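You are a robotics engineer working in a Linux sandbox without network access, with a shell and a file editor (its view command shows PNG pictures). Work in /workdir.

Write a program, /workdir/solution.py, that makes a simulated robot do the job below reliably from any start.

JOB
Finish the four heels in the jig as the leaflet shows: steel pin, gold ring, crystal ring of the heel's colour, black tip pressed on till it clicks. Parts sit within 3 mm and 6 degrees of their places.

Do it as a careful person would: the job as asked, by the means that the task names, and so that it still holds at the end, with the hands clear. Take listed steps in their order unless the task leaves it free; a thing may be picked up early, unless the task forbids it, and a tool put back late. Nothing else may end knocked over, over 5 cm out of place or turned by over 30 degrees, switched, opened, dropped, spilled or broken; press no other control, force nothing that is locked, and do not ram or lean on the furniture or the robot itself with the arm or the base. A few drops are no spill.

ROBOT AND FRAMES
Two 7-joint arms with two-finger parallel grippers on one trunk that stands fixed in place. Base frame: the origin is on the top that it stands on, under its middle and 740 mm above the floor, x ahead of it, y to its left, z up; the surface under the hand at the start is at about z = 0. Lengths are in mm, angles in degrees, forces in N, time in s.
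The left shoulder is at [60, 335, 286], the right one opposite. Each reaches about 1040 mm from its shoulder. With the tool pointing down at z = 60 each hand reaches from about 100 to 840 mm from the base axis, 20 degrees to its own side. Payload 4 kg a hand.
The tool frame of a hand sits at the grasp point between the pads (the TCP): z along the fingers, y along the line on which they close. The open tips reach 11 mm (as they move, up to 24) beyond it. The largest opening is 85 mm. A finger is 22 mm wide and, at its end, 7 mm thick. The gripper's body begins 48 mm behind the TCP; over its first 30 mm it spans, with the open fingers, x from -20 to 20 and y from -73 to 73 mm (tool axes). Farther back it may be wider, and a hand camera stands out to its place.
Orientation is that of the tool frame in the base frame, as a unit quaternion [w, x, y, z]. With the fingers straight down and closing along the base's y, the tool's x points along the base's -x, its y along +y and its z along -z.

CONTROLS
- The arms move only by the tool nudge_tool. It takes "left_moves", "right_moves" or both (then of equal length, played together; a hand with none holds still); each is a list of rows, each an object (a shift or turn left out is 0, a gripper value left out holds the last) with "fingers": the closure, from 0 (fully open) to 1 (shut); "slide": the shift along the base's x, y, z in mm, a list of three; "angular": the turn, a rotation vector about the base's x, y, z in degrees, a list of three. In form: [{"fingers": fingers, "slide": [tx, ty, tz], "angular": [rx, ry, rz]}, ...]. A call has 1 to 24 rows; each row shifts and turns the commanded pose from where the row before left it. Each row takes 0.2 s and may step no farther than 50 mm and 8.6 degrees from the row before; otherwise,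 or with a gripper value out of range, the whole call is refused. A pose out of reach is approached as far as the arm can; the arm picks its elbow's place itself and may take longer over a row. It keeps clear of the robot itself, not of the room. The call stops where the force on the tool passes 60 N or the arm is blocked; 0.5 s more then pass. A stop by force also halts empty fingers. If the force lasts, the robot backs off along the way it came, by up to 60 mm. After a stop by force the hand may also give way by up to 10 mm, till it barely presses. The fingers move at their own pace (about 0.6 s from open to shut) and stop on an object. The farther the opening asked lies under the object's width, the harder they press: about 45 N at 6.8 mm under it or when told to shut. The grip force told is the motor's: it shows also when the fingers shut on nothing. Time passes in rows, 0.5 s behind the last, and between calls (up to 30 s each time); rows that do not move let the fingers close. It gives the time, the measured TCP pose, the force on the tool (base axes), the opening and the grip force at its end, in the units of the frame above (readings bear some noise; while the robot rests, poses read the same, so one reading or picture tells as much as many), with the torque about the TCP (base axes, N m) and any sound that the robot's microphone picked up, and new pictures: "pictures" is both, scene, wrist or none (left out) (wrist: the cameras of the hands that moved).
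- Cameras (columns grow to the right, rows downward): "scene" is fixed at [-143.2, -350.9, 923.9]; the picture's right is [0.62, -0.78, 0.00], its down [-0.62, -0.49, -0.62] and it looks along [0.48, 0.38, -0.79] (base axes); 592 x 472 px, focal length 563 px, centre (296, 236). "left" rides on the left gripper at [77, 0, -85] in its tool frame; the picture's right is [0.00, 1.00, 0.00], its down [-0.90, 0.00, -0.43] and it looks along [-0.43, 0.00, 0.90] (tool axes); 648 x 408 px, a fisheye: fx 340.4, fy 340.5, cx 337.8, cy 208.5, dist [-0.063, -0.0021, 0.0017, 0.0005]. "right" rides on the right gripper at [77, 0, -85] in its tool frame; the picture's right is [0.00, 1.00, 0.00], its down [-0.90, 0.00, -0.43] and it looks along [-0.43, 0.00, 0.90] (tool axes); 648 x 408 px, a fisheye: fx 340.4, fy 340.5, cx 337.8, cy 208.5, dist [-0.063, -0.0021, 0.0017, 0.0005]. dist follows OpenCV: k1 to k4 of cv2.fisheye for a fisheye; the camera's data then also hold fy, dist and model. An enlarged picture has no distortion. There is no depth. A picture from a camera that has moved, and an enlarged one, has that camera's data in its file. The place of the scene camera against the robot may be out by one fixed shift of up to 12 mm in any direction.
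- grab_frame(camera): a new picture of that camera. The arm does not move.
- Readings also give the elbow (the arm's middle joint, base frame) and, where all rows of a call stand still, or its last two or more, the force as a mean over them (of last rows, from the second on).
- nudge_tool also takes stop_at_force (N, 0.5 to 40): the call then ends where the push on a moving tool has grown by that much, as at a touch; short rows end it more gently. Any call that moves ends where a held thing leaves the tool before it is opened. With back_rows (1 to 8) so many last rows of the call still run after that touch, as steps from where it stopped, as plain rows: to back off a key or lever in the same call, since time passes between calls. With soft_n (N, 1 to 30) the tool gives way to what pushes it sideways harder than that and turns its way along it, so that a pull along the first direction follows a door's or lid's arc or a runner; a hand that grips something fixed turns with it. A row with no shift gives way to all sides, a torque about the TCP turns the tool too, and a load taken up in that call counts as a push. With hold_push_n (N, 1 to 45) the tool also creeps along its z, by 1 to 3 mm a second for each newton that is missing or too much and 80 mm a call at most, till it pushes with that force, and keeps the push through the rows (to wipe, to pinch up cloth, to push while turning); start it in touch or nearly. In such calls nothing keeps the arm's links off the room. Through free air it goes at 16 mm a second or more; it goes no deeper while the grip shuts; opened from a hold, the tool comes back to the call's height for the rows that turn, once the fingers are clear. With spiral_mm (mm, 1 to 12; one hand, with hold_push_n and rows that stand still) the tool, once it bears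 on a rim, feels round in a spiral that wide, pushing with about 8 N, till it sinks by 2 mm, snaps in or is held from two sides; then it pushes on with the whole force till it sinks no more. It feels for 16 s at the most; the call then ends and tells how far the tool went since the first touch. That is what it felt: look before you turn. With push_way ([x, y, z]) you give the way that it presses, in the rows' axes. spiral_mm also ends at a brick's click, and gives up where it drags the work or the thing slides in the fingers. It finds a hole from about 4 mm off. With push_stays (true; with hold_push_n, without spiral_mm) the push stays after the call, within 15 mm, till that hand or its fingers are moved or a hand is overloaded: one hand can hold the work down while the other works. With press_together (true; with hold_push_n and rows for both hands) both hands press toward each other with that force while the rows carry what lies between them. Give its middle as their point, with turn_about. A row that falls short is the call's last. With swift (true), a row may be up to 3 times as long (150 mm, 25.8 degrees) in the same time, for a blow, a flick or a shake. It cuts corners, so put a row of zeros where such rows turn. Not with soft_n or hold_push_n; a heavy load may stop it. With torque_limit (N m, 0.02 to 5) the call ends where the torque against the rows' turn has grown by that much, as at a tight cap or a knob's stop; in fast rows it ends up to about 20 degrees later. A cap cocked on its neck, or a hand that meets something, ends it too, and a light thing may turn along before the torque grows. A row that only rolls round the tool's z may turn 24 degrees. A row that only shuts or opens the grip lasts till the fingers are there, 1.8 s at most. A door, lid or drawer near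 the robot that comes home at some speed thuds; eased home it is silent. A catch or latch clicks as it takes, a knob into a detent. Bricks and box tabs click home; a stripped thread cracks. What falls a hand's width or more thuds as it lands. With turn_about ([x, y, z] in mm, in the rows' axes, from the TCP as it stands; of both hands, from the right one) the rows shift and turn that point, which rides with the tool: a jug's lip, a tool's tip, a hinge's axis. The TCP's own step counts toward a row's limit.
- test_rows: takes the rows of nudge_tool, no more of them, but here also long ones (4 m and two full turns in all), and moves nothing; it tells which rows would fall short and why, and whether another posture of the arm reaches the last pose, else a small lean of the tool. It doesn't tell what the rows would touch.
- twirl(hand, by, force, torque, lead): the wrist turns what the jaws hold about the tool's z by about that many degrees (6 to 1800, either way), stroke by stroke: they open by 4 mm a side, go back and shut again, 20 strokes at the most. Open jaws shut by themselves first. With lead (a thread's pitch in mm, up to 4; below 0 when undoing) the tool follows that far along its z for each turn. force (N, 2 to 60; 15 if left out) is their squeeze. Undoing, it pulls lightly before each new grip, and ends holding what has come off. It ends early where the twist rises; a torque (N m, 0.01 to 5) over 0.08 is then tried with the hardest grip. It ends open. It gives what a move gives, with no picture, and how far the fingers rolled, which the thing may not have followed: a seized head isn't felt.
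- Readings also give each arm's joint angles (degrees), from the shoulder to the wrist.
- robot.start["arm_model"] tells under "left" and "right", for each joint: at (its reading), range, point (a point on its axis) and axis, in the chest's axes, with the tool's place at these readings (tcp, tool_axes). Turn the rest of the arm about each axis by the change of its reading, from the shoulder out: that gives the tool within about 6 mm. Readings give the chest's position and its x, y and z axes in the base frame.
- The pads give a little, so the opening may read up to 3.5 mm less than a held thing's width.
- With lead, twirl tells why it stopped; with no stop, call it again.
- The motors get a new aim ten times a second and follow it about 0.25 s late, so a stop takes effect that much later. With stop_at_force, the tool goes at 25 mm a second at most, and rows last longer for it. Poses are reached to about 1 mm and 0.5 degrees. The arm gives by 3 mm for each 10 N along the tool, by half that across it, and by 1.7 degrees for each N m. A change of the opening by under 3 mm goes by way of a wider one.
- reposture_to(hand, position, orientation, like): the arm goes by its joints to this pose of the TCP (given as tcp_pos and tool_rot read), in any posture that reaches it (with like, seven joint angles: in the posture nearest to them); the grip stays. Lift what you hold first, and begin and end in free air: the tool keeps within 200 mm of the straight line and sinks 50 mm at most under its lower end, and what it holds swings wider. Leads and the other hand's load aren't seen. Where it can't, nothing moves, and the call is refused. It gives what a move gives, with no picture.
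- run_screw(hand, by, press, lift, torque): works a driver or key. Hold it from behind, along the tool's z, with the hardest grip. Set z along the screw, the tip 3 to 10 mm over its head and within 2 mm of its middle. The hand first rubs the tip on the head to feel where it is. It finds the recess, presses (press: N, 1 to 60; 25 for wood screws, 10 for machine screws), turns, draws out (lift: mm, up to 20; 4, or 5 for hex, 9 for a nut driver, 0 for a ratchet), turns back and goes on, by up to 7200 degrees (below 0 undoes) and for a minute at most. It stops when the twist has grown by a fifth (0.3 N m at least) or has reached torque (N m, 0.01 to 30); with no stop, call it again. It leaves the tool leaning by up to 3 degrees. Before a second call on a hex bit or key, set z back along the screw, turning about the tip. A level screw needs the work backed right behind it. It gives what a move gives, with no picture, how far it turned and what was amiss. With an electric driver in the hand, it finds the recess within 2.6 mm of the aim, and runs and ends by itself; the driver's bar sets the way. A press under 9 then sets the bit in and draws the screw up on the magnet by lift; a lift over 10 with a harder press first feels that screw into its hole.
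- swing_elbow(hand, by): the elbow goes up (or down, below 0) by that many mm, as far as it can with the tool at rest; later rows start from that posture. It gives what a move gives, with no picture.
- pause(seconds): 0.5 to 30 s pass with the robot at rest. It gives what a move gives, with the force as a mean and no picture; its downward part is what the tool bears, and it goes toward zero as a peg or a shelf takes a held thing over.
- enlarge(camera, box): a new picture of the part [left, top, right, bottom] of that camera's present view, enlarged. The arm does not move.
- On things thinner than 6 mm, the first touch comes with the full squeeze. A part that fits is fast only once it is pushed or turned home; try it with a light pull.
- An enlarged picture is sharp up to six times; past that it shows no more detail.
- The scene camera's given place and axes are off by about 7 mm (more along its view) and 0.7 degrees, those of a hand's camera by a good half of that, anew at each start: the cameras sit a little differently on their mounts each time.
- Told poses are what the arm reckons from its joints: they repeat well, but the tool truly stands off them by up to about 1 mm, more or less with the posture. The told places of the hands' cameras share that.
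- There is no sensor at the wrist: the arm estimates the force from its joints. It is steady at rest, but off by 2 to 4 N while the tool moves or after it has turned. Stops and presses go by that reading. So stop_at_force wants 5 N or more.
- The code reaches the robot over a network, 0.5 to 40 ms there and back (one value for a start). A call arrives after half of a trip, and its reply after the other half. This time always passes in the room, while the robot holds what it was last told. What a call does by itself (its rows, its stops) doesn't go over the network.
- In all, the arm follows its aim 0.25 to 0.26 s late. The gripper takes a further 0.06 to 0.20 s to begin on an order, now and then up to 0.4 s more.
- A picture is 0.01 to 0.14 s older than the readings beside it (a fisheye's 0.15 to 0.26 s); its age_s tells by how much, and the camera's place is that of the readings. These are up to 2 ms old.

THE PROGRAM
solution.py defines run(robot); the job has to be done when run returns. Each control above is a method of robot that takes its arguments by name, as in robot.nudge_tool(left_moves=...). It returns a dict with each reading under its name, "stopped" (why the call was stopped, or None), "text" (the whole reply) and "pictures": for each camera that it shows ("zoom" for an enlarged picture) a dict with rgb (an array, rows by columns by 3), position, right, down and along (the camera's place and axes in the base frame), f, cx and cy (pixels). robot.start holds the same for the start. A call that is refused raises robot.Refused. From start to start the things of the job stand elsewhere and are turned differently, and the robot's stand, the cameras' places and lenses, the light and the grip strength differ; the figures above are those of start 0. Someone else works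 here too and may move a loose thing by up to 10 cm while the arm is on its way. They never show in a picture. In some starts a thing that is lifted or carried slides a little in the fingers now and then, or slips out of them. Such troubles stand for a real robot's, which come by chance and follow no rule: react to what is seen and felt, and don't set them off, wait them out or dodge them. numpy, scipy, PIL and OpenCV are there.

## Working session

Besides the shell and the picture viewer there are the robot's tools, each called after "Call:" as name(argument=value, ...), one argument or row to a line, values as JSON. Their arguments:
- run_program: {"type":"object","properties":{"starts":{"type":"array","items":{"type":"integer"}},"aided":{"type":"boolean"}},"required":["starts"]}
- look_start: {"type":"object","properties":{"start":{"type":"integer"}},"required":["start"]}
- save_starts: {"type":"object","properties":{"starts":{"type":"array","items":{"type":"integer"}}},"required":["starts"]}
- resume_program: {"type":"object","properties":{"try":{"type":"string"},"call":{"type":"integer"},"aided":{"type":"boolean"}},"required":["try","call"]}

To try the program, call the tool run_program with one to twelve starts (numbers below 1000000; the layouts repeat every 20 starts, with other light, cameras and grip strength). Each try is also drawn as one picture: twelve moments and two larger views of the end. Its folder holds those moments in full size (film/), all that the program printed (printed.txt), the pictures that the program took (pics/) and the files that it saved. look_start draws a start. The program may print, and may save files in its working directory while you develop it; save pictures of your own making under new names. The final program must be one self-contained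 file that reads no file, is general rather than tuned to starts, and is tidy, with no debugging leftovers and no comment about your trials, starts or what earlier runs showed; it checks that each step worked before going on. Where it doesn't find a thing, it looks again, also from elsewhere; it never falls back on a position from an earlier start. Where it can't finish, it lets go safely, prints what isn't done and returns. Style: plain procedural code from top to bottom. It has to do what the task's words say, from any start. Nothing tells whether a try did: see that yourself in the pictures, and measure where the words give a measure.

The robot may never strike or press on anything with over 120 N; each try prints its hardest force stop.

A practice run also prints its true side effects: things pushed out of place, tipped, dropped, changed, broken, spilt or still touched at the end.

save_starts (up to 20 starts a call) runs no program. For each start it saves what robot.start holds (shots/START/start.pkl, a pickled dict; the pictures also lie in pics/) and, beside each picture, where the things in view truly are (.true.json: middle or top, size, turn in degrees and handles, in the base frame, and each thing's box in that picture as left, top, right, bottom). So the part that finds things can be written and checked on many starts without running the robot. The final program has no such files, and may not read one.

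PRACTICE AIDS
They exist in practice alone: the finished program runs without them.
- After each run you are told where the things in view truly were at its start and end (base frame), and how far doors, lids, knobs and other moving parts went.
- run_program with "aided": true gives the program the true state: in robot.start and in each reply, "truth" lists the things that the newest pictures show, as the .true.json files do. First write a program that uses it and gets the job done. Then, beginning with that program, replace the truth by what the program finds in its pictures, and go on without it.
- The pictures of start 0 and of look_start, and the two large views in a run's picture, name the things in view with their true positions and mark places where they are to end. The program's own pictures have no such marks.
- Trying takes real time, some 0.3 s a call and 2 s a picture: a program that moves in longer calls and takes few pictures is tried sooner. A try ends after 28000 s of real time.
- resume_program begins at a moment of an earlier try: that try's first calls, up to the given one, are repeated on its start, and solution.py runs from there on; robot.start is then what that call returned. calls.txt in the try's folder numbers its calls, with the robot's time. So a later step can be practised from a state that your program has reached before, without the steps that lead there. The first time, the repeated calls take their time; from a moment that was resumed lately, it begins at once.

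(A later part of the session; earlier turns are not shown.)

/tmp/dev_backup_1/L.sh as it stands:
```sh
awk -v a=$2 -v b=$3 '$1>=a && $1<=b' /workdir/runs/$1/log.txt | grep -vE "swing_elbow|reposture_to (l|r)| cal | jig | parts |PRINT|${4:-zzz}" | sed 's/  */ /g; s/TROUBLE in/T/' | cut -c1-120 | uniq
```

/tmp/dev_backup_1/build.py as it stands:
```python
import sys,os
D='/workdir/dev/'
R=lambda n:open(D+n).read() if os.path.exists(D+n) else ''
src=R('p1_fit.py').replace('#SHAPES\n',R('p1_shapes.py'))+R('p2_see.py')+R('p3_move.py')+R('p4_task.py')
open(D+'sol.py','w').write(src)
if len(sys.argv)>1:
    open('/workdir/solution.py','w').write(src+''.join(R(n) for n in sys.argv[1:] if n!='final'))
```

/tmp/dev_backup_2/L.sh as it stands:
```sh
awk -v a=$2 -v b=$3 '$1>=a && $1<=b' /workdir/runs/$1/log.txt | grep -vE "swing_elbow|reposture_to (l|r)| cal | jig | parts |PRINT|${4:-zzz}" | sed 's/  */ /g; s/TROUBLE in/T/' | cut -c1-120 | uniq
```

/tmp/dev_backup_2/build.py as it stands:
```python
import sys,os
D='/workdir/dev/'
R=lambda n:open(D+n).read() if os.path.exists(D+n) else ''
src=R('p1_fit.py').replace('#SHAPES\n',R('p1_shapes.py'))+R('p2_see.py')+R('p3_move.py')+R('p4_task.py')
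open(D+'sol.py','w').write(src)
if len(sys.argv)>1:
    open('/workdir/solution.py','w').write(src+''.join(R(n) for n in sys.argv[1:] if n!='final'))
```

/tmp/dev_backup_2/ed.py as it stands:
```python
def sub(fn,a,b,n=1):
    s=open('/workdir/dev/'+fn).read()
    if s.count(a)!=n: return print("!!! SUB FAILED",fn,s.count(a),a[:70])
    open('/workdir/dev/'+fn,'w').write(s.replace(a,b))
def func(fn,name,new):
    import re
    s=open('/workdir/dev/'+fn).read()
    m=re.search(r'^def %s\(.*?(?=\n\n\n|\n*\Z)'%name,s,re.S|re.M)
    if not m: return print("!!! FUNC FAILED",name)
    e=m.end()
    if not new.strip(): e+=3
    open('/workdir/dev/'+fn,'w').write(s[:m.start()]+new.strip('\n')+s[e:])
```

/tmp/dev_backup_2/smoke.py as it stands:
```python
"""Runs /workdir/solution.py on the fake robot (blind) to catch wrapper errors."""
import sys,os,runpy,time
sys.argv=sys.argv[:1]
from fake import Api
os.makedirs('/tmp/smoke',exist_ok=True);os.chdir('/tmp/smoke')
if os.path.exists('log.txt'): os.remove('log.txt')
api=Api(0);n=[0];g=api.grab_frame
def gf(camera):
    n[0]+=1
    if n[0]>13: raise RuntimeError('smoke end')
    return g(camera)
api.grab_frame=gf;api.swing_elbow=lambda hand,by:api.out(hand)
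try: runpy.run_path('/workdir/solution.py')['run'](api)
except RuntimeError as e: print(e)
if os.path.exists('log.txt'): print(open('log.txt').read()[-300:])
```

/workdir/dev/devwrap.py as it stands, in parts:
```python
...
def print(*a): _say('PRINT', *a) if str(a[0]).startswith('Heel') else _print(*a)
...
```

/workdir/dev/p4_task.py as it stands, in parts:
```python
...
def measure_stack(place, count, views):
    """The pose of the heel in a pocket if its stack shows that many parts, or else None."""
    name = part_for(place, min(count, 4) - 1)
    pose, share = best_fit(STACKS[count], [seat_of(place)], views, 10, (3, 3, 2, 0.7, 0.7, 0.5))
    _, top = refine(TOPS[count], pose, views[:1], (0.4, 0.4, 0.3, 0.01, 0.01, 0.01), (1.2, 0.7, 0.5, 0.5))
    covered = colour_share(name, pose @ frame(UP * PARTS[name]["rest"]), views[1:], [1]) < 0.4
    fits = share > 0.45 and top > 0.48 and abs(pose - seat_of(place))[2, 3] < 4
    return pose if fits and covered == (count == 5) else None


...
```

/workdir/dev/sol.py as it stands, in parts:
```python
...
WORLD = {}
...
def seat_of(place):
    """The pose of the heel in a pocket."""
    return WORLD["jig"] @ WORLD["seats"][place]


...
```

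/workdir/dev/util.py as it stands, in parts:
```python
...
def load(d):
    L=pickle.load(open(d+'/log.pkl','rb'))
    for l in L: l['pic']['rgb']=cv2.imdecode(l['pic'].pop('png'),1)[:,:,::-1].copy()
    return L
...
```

```bash
cd /workdir/dev; cat devwrap.py | head -120; grep " stack " ../runs/023_start78/log.txt | sed -n 1,12p
```

```text
# ================================================================ dev only
import pickle as _pk, copy as _cp, time as _tm, traceback as _tb
np.set_printoptions(precision=1, suppress=True, linewidth=200)
_LOG, _N, _LAST = [], [0], dict(s=0)
def _say(*a):
    with open('log.txt', 'a') as f: _print('%6.1f c%d' % (ROBOT['reply']['time'], _N[0]), *a, file=f)
def _strip(x):
    if isinstance(x, dict):
        if 'edges' in x: return 'shape'
        return {k: _strip(v) for k, v in x.items() if k not in ('rgb', 'colours')}
    if isinstance(x, (list, tuple)): return type(x)(_strip(v) for v in x)
    return _cp.deepcopy(x)
def _ps(p):
    if p is None: return None
    if np.shape(p) == (4, 4): return '%s t%.1f y%.0f' % (p[:3, 3], angle(p[:3, 2], UP), np.degrees(np.arctan2(p[1, 0], p[0, 0])))
    return np.round(p, 2)
class _Api:
    def __init__(s, r): s.r = r; s.start = r.start; s.Refused = r.Refused; s.pics = 0
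    def __getattr__(s, n):
        def call(**k):
            _N[0] += 1
            try: out = getattr(s.r, n)(**k)
            except s.Refused as e: _say('TROUBLE refused', n, e); raise
            if n in ('enlarge', 'grab_frame'):
                for p in out['pictures'].values(): p['pic'] = s.pics; p['truth'] = out.get('truth')
                s.pics += 1
            if out.get('heard') or (out.get('stopped') and 'stop_at_force' not in k) : _say('  *', n, out.get('heard'), str(out.get('stopped'))[:90])
            if n in ('swing_elbow', 'reposture_to'): _say('  *', n, k['hand'], reading(k['hand'], 'joint angles').astype(int), np.array(out[k['hand'] + '_joint angles']).astype(int), '%.1fs' % (out['time'] - ROBOT['reply']['time']))
            return out
        return call
def _wrap(name, post=None, keep=False):
    f = globals()[name]
    def g(*a, **k):
        rec = dict(fn=name, args=_strip(a), world=_strip(WORLD), t=ROBOT['reply']['time'], call=_N[0]) if keep else None
        if keep: _LOG.append(rec)
        try: out = f(*a, **k)
        except Trouble as e:
            if not getattr(e, 'said', 0): _say('TROUBLE in', name, e); e.said = 1
            raise
        if keep: rec['out'] = _strip(out)
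        if post: post(out, *a, **k)
        return out
    globals()[name] = g
def _vo(out, hand, picture): out.update(pic=picture.get('pic'), truth=picture.get('truth'), hand=hand)
_wrap('view_of', _vo)
_wrap('refine', lambda o, *a, **k: _LAST.update(r=round(o[1], 2)))
_wrap('best_fit', lambda o, *a, **k: _LAST.update(s=round(o[1], 2)))
_wrap('calibrate', lambda o, h: _say('cal', h, round(ROBOT['calibrated'][h], 2), (ROBOT['mounts'][h] - NOMINAL_MOUNT)[:3, 3], turn_between(NOMINAL_MOUNT, ROBOT['mounts'][h])))
_wrap('note_jig', lambda o, v: _say('jig', _ps(WORLD['jig']), WORLD['labels']), True)
_wrap('spot_parts', lambda o, v: _say('parts', ' '.join('%s:%d' % (n[:3] + n[-4:], sum(t['name'] == n and t['likely'] > .45 for t in WORLD['loose'])) for n in list(PARTS)[:7])), True)
_wrap('with_flat_side_right', lambda o, p, v: o is p or _say('FLAT', _ps(o)), True)
_insp = inspect
def inspect(t, p): _say('== choose', t['name'], t['at'], round(t['likely'], 2)); return _insp(t, p)
_wrap('inspect')
_wrap('gleams', lambda o, v, a, r, c: c < 1 and _say('gleam', [(round(float(s), 2), p[:2].round().tolist(), int(w)) for s, p, w in o[:1]]))
_wrap('with_bore_at_foot', lambda o, n, p, v: (o[2, 2] < .9) and _say('bore', _ps(o), round(facing(o, v), 2), 'pic', v['pic']), True)
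_wrap('plan_grip', lambda o, n, p, pl, a: _say('plan', o['hand'], _ps(o['grip']), 'lean %.0f' % np.degrees(np.arctan2(o['grip'][:3, 0] @ o['pose'][:3, 2], -o['grip'][:3, 2] @ o['pose'][:3, 2])), 'strain %.2f cost %.1f open %.0f' % (strain(o['hand'], o['grip']), o['cost'], o['opening']), o['direct'], o['name'][:5] * (o['name'] != n)), True)
_wrap('measure_loose', lambda o, t, v: _say('loose', _ps(o), _LAST['s'], 'pic', v[-1]['pic']), True)
_wrap('measure_again', lambda o, *a: _say('again', o, _LAST['r']), True)
_wrap('measure_load', lambda o, l, v: _say('load', (o - l['pose'])[:3, 3], turn_between(l['pose'], o), _LAST['r'], 'pic', v['pic']), True)
_wrap('measure_pocket', lambda o, p, v: _say('pocket', p, _ps(o), _LAST['s'], 'pic', v[-1]['pic']), True)
_wrap('colour_share', lambda o, *a: _LAST.update(c=round(o, 2)))
_wrap('measure_stack', lambda o, p, c, v: (o is not None or c <= WORLD['done'][p]) and _say('stack', p, c, _ps(o), _LAST['s'], _LAST['r'], _LAST['c'], 'pic', v[-1]['pic']), True)
_wrap('set_fingers', lambda o, h, w: w == 0 and _say('grasp', reading(h, 'grip_width'), reading(h, 'grasp_force'), reading(h, 'tcp_pos')))
_wrap('travel', lambda o, h, g: _LOG.append(dict(fn='q', hand=h, q=reading(h, 'joint angles'), t=ROBOT['reply']['time'])))
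_wrap('arrived', lambda o, h, g: o or _say('SHORT', h, (g - tool_pose(h))[:3, 3], turn_between(tool_pose(h), g), reading(h, 'joint angles'), 'strain %.2f' % strain(h, g)))
_wrap('measure_pin_head', lambda o, *a: _say('head', o, _LAST['r']), True)
_wrap('push_home', lambda o, h, e, a: _say('push left %.1f' % o, 'off', (tool_pose(h) - e)[:2, 3], 'F', reading(h, 'wrist_force'), 'w', reading(h, 'grip_width'), ROBOT['clicked']))
_wrap('set_aside', lambda o, h: _say('set aside', WORLD['loose'][-1]['at']))
for _n in ('clear_route', 'easiest', 'command', 'slide', 'pick_up', 'fit_on', 'look_at_place', 'survey'): _wrap(_n)
_wrap('fit_on', lambda o, h, p: _say('DONE', p, WORLD['done']))
import builtins as _b; _print = _b.print
def print(*a): _say('PRINT', *a) if str(a[0]).startswith('Heel') else _print(*a)
_run = run
def run(robot):
    try: _run(_Api(robot))
    except Exception: print(_tb.format_exc()[-200:]); _say(_tb.format_exc())
    finally:
        _say('END', WORLD['done'], 'cpu %.0f' % _tm.process_time()); _pk.dump(_LOG, open('rec.pkl', 'wb'))
 355.9 c171 stack 2 1 [152.  196.9  18.6] t2.8 y-171 0.99 0.99 1.0 pic 51
 406.2 c205 stack 3 1 [ 79.3 190.5  14. ] t2.6 y-173 0.96 0.98 1.0 pic 60
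 467.8 c239 stack 0 1 [295.8 214.5  26.4] t3.2 y-174 0.82 0.87 1.0 pic 69
 535.3 c280 stack 1 1 [222.7 205.3  21.9] t2.3 y-174 0.89 0.99 1.0 pic 78
 557.5 c294 stack 0 1 [294.7 214.9  26.8] t2.8 y-174 0.9 0.92 1.0 pic 82
 577.8 c309 stack 0 2 [294.1 213.8  25.6] t2.6 y-174 0.82 0.91 1.0 pic 85
 621.1 c328 stack 1 1 [223.  204.7  22. ] t2.3 y-174 0.93 0.98 1.0 pic 89
 639.2 c341 stack 1 2 [222.6 205.2  22.4] t2.6 y-174 0.87 0.95 1.0 pic 92
 665.8 c358 stack 2 1 [151.5 196.7  18.5] t2.5 y-171 0.91 0.96 1.0 pic 96
 680.8 c369 stack 2 2 [150.7 198.1  19.1] t2.3 y-171 0.91 0.95 1.0 pic 99
 808.7 c429 stack 3 2 [ 80.8 188.   16.7] t3.1 y-174 0.81 0.49 1.0 pic 116
 925.6 c489 stack 0 2 [295.  213.3  26.6] t3.3 y-174 0.79 0.67 1.0 pic 131
```

```bash
cd /workdir/dev; cat > s9.py <<'E'
import glob,re,collections,numpy as np
acc=collections.defaultdict(list); rej=collections.defaultdict(list)
for f in sorted(glob.glob('../runs/02[0-9]_*/log.txt')):
    for l in open(f):
        m=re.match(r'\s*([\d.]+) c\d+ stack (\d) (\d) (None|\[.*\] t\S+ y\S+) (\S+) (\S+) (\S+) pic',l)
        if m:
            (rej if m[4]=='None' else acc)[int(m[3])].append((float(m[6]),float(m[5]),f.split('/')[2][:3]+f.split('/')[2][9:],m[1]))
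for c in sorted(acc):
    a=sorted(acc[c]); t=np.array([x[0] for x in a])
    print(c,len(a),np.percentile(t,[0,1,5,25,50]),a[:6])
for c in sorted(rej): print('rej',c,rej[c][:12])
E
python3 s9.py; grep -h "holds" ../runs/02*/log.txt | grep TROUBLE | wc -l; grep "holds" ../runs/02*/log.txt | grep TROUBLE; ls *.py
```

```text
1 337 [0.66   0.8136 0.86   0.93   0.96  ] [(0.66, 0.84, '02371', '836.5'), (0.78, 0.88, '02155', '471.6'), (0.79, 0.82, '02023', '395.5'), (0.81, 0.88, '02021', '133.2'), (0.82, 0.86, '02156', '320.3'), (0.82, 0.91, '02379', '305.3')]
2 341 [0.49  0.634 0.75  0.85  0.9  ] [(0.49, 0.81, '02378', '808.7'), (0.58, 0.83, '02034', '833.3'), (0.59, 0.82, '02257', '790.7'), (0.63, 0.83, '02377', '647.6'), (0.64, 0.75, '02029', '620.7'), (0.64, 0.78, '02246', '656.3')]
3 335 [0.86   0.8734 0.91   0.95   0.96  ] [(0.86, 0.84, '02371', '975.1'), (0.86, 0.91, '02369', '1234.0'), (0.87, 0.86, '02373', '659.2'), (0.87, 0.92, '02375', '720.3'), (0.88, 0.95, '02153', '678.8'), (0.89, 0.95, '02379', '684.7')]
4 335 [0.64 0.67 0.71 0.82 0.89] [(0.64, 0.89, '02150', '755.1'), (0.66, 0.86, '02038', '863.8'), (0.66, 0.89, '02266', '831.1'), (0.67, 0.86, '02262', '992.8'), (0.67, 0.87, '02376', '828.8'), (0.68, 0.87, '02146', '1610.5')]
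5 166 [0.81   0.8165 0.86   0.9725 1.    ] [(0.81, 0.9, '02262', '1049.4'), (0.81, 0.96, '02261', '1032.1'), (0.82, 0.95, '02259', '1085.4'), (0.84, 0.85, '02263', '988.3'), (0.84, 0.96, '02374', '1259.4'), (0.85, 0.92, '02262', '1127.1')]
rej 1 [(1.0, 1.0, '02152', '209.4'), (0.29, 0.52, '02156', '134.7'), (0.99, 0.99, '02257', '598.2'), (0.09, 0.55, '02261', '143.8'), (1.0, 1.0, '02266', '557.9'), (0.94, 0.71, '02371', '719.8'), (0.92, 0.96, '02378', '1288.3')]
rej 2 [(0.0, 0.0, '02145', '815.2'), (0.0, 0.69, '02378', '1145.3'), (0.0, 0.69, '02378', '1163.6')]
rej 3 [(0.96, 0.88, '02145', '804.9'), (0.0, 0.0, '02145', '815.2'), (0.0, 0.0, '02145', '853.3'), (0.73, 0.72, '02145', '863.3'), (0.0, 0.0, '02145', '873.9')]
rej 4 [(0.44, 0.86, '02145', '842.9'), (0.0, 0.0, '02145', '853.3'), (0.65, 0.77, '02145', '863.3'), (0.0, 0.0, '02145', '873.9'), (0.96, 0.97, '02378', '1940.4')]
rej 5 [(0.09, 0.83, '02147', '1163.3'), (0.12, 0.72, '02147', '1183.7')]
3
../runs/021_start47/log.txt:1183.7 c763 TROUBLE in look_at_place pocket 3 holds 4 parts, not 5
../runs/023_start78/log.txt: 808.7 c429 TROUBLE in look_at_place pocket 4 holds 2 parts, not 1
../runs/023_start78/log.txt:1163.6 c632 TROUBLE in look_at_place pocket 4 holds 1 parts, not 2
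a1.py
a2.py
a3.py
a4.py
a5.py
a6.py
a7.py
a8.py
a9.py
b1.py
b2.py
b3.py
b4.py
b5.py
b6.py
b7.py
b8.py
b9.py
base0.py
build.py
c1.py
c2.py
c3.py
c4.py
c5.py
c6.py
c7.py
c8.py
c9.py
chaos.py
d1.py
d2.py
d3.py
d4.py
d5.py
d6.py
d7.py
d8.py
devwrap.py
e1.py
e2.py
e3.py
e4.py
e5.py
e6.py
ed.py
ev.py
fake.py
g1.py
g2.py
g3.py
h1.py
h2.py
h3.py
i1.py
i2.py
i3.py
i4.py
i5.py
i6.py
i7.py
i8.py
i9.py
j1.py
layouts.py
mp.py
p1_fit.py
p1_shapes.py
p2_see.py
p3_move.py
p4_task.py
res.py
rp.py
s9.py
smoke.py
sol.py
st.py
t1.py
util.py
v1.py
```

```bash
cd /workdir/dev; python3 - <<'E'
from ed import sub
sub('p4_task.py','''    fits = share > 0.45 and top > 0.48 and abs(pose - seat_of(place))[2, 3] < 4
''','''    unexpected = count != WORLD["done"][place]
    fits = share > 0.45 and top > (0.6 if unexpected else 0.48) and abs(pose - seat_of(place))[2, 3] < 4
''')
E
grep -n "unexpected" p4_task.py; bash L.sh 023_start74 640 760 | head -30; echo; bash L.sh 023_start79 690 800 | head -30; echo;  bash L.sh 023_start79 1030 1180 | head -40
```

```text
147:    unexpected = count != WORLD["done"][place]
148:    fits = share > 0.45 and top > (0.6 if unexpected else 0.48) and abs(pose - seat_of(place))[2, 3] < 4
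 646.3 c375 push left -0.3 off [0.7 0.2] F [ 0.1 -0.5 1.9] w 17.3 False
 653.8 c381 stack 0 3 [225.8 233.9 21.1] t2.0 y6 0.89 0.98 1.0 pic 99
 653.8 c381 DONE 0 [3, 2, 2, 2]
 653.8 c381 == choose gold ring [ 446.3 -223. 13. ] 0.94
 653.8 c381 plan right [ 446.3 -230.2 40.7] t160.0 y90 lean 20 strain 0.07 cost 1.3 open 36 True 
 661.1 c385 loose [ 447.2 -224.8 8.1] t0.2 y0 0.97 pic 101
 661.1 c385 plan right [ 447.1 -225.4 36.1] t160.1 y90 lean 20 strain 0.08 cost 2.3 open 36 True 
 671.2 c393 grasp 0.0 32.5 [ 446.7 -224.9 35.9]
 672.5 c394 T pick_up the fingers missed the gold ring
 721.8 c427 == choose gold ring [ 386.1 -277.6 13.4] 0.94
 721.8 c427 plan left [ 386.1 -270.4 40.7] t160.0 y-90 lean 20 strain 0.00 cost 1.3 open 36 True 
 743.4 c432 loose [ 386.2 -279.2 9.7] t0.1 y-0 0.93 pic 114
 743.4 c432 plan left [ 386.2 -278.6 36.1] t160.0 y-90 lean 20 strain 0.00 cost 1.7 open 36 True 
 754.8 c441 grasp 18.0 42.0 [ 386.3 -278.7 36.5]

 691.6 c437 push left 0.1 off [-0.3 0.4] F [-0.9 0.1 2.3] w 19.2 False
 699.2 c443 stack 0 4 [452.8 478.9 21.7] t1.0 y-90 0.9 0.71 1.0 pic 111
 699.2 c443 DONE 0 [4, 3, 3, 3]
 699.2 c443 == choose pink crystal ring [311.6 344.1 14. ] 0.83
 699.2 c443 plan left [315.2 338. 40.6] t160.0 y-60 lean -20 strain 0.10 cost 2.8 open 38 True 
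 705.2 c447 loose [311.9 343.2 9.1] t0.2 y0 0.93 pic 113
 705.2 c447 plan left [312.3 342.7 36.1] t159.9 y-60 lean -20 strain 0.15 cost 3.5 open 38 True 
 713.7 c453 grasp 0.0 24.1 [312.6 342.8 35.5]
 715.0 c454 T pick_up the fingers missed the pink crystal ring
 767.9 c486 == choose purple crystal ring [559.6 228.7 14. ] 0.95
 767.9 c486 plan left [559.6 235.9 40.6] t160.0 y-90 lean 20 strain 0.00 cost 1.2 open 38 True 
 789.3 c491 loose [559. 228.1 9.3] t0.1 y-0 0.85 pic 126
 789.3 c491 plan left [559. 228.6 36. ] t160.1 y-90 lean 20 strain 0.00 cost 1.9 open 38 True 
 798.0 c497 grasp 18.4 29.4 [559.4 228.8 35.7]

1031.3 c664 push left -0.1 off [ 0.1 -0.2] F [0.2 0.5 2.3] w 17.6 True
1038.8 c670 stack 2 5 [451.8 335.1 21.3] t0.3 y-90 0.96 1.0 0.0 pic 166
1038.8 c670 DONE 2 [5, 5, 5, 4]
1038.8 c670 == choose black tip [ 447.1 -138.6 14. ] 0.24
1038.8 c670 T plan_grip no hand can grip the black tip
1038.8 c670 == choose black tip [20.8 -8.9 14. ] 0.24
1038.8 c670 T plan_grip no hand can grip the black tip
1038.8 c670 == choose black tip [192.9 -15.9 14. ] 0.24
1038.8 c670 plan left [185.9 -15.9 33.8] t160.0 y-0 lean 20 strain 0.24 cost 1.9 open 36 True 
1052.4 c676 loose [183.2 -15.2 8.5] t89.2 y-174 1.0 pic 168
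1052.4 c676 bore [195.2 -15. 8.7] t90.8 y6 -0.56 pic 167
1052.4 c676 plan left [182.7 -15.2 27.1] t160.0 y1 lean 20 strain 0.30 cost 16.6 open 37 False tilte
1064.8 c684 grasp 17.2 30.6 [182.8 -15.6 27.1]
1076.8 c690 set aside [350.4 60.2 17.3]
1076.8 c690 == choose black tip [350.4 60.2 17.3] 1.1
1076.8 c690 plan left [344.3 56.7 42.8] t160.0 y30 lean 20 strain 0.07 cost 0.9 open 36 True 
1082.4 c694 loose [344.2 57.9 17. ] t83.3 y-164 1.0 pic 170
1082.4 c694 bore [355.4 61.9 18.4] t96.7 y16 -0.61 pic 169
1082.4 c694 plan left [343.1 57.5 38.2] t143.3 y-161 lean 60 strain 0.00 cost 15.0 open 36 False 
1092.8 c697 again [0.8 0.1 0. ] 0.94
1099.6 c702 grasp 17.2 29.8 [343.8 57.5 37.6]
1113.8 c709 set aside [389.9 20.3 29.3]
1113.8 c709 == choose black tip [389.9 20.3 29.3] 1.1
1113.8 c709 plan left [394.8 25.2 42.8] t160.0 y-135 lean 20 strain 0.06 cost 1.1 open 36 True 
1119.9 c713 loose [391.2 20. 8.2] t0.1 y-0 1.0 pic 173
1119.9 c713 plan left [391.5 20.4 36.4] t159.9 y-135 lean 20 strain 0.07 cost 1.5 open 36 True 
1127.5 c718 grasp 17.6 29.7 [391.5 20. 35.7]
1135.3 c723 stack 3 4 [450.6 262.6 21.4] t0.6 y-90 0.96 0.93 1.0 pic 175
1135.3 c724 load [ 0.5 -0. -0.8] [-0.1 0.2 -0. ] 0.95 pic 176
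1135.3 c724 head [-0.3 0.3 0. ] 0.78
1140.2 c729 * nudge_tool snap None
1142.1 c729 push left -0.1 off [0. 0.1] F [-0.9 -0.1 4.1] w 17.6 True
1149.6 c735 stack 3 5 [452.1 262.8 21.8] t0.7 y-90 0.93 1.0 0.0 pic 178
1149.6 c735 DONE 3 [5, 5, 5, 5]
1155.2 c737 END [5, 5, 5, 5] cpu 144
```

```bash
cd /workdir; ls runs/023_start79 shots/19 shots/19/pics; python3 - <<'E'
import json,glob
for f in glob.glob('/workdir/shots/19/pics/*scene*.true.json'):
    d=json.load(open(f))
    for t in (d if isinstance(d,list) else d.get('things',d)):
        if 'tip' in str(t.get('name')): print({k:t[k] for k in t if k!='box'})
E
grep -h "black tip" runs/023_start79/log.txt | grep choose | cut -c1-100; grep -h " parts " runs/023_start79/log.txt;  grep -h "black tip" runs/022_start59/log.txt | grep choose | cut -c1-100
```

```text
runs/023_start79:
calls.txt
film
film.png
log.txt
pics
printed.txt
rec.pkl
solution.py

shots/19:
pics
start.pkl

shots/19/pics:
000_left.json
000_left.png
000_left.true.json
000_right.json
000_right.png
000_right.true.json
000_scene.json
000_scene.png
000_scene.true.json
 903.6 c573 == choose black tip [329.  426.7  14. ] 0.97
 950.1 c607 == choose black tip [246.8 -57.9  14. ] 0.95
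 999.7 c642 == choose black tip [574.8  23.2  14. ] 0.94
1038.8 c670 == choose black tip [ 447.1 -138.6   14. ] 0.24
1038.8 c670 == choose black tip [20.8 -8.9 14. ] 0.24
1038.8 c670 == choose black tip [192.9 -15.9  14. ] 0.24
1076.8 c690 == choose black tip [350.4  60.2  17.3] 1.1
1113.8 c709 == choose black tip [389.9  20.3  29.3] 1.1
  73.0 c41 parts pinheel:2 purheel:2 ste pin:0 golring:4 pinring:2 purring:2 bla tip:3
 767.9 c486 parts pinheel:0 purheel:0 ste pin:0 golring:0 pinring:1 purring:2 bla tip:3
 935.9 c602 == choose black tip [246.8 -58.9  14. ] 0.96
 982.4 c633 == choose black tip [191.8 -14.8  14. ] 0.95
1018.2 c653 == choose black tip [350.4  60.2  17.9] 1.1
1085.4 c691 == choose black tip [329.8 425.8  14. ] 0.95
1125.5 c721 == choose black tip [575.1  23.4  14. ] 0.94
```

```bash
cd /workdir/dev; python3 build.py; python3 build.py devwrap.py; timeout 550 python3 smoke.py 2>&1 | tail -3
```

```text
  64.9 c49 END [0, 0, 0, 0] cpu 10
```

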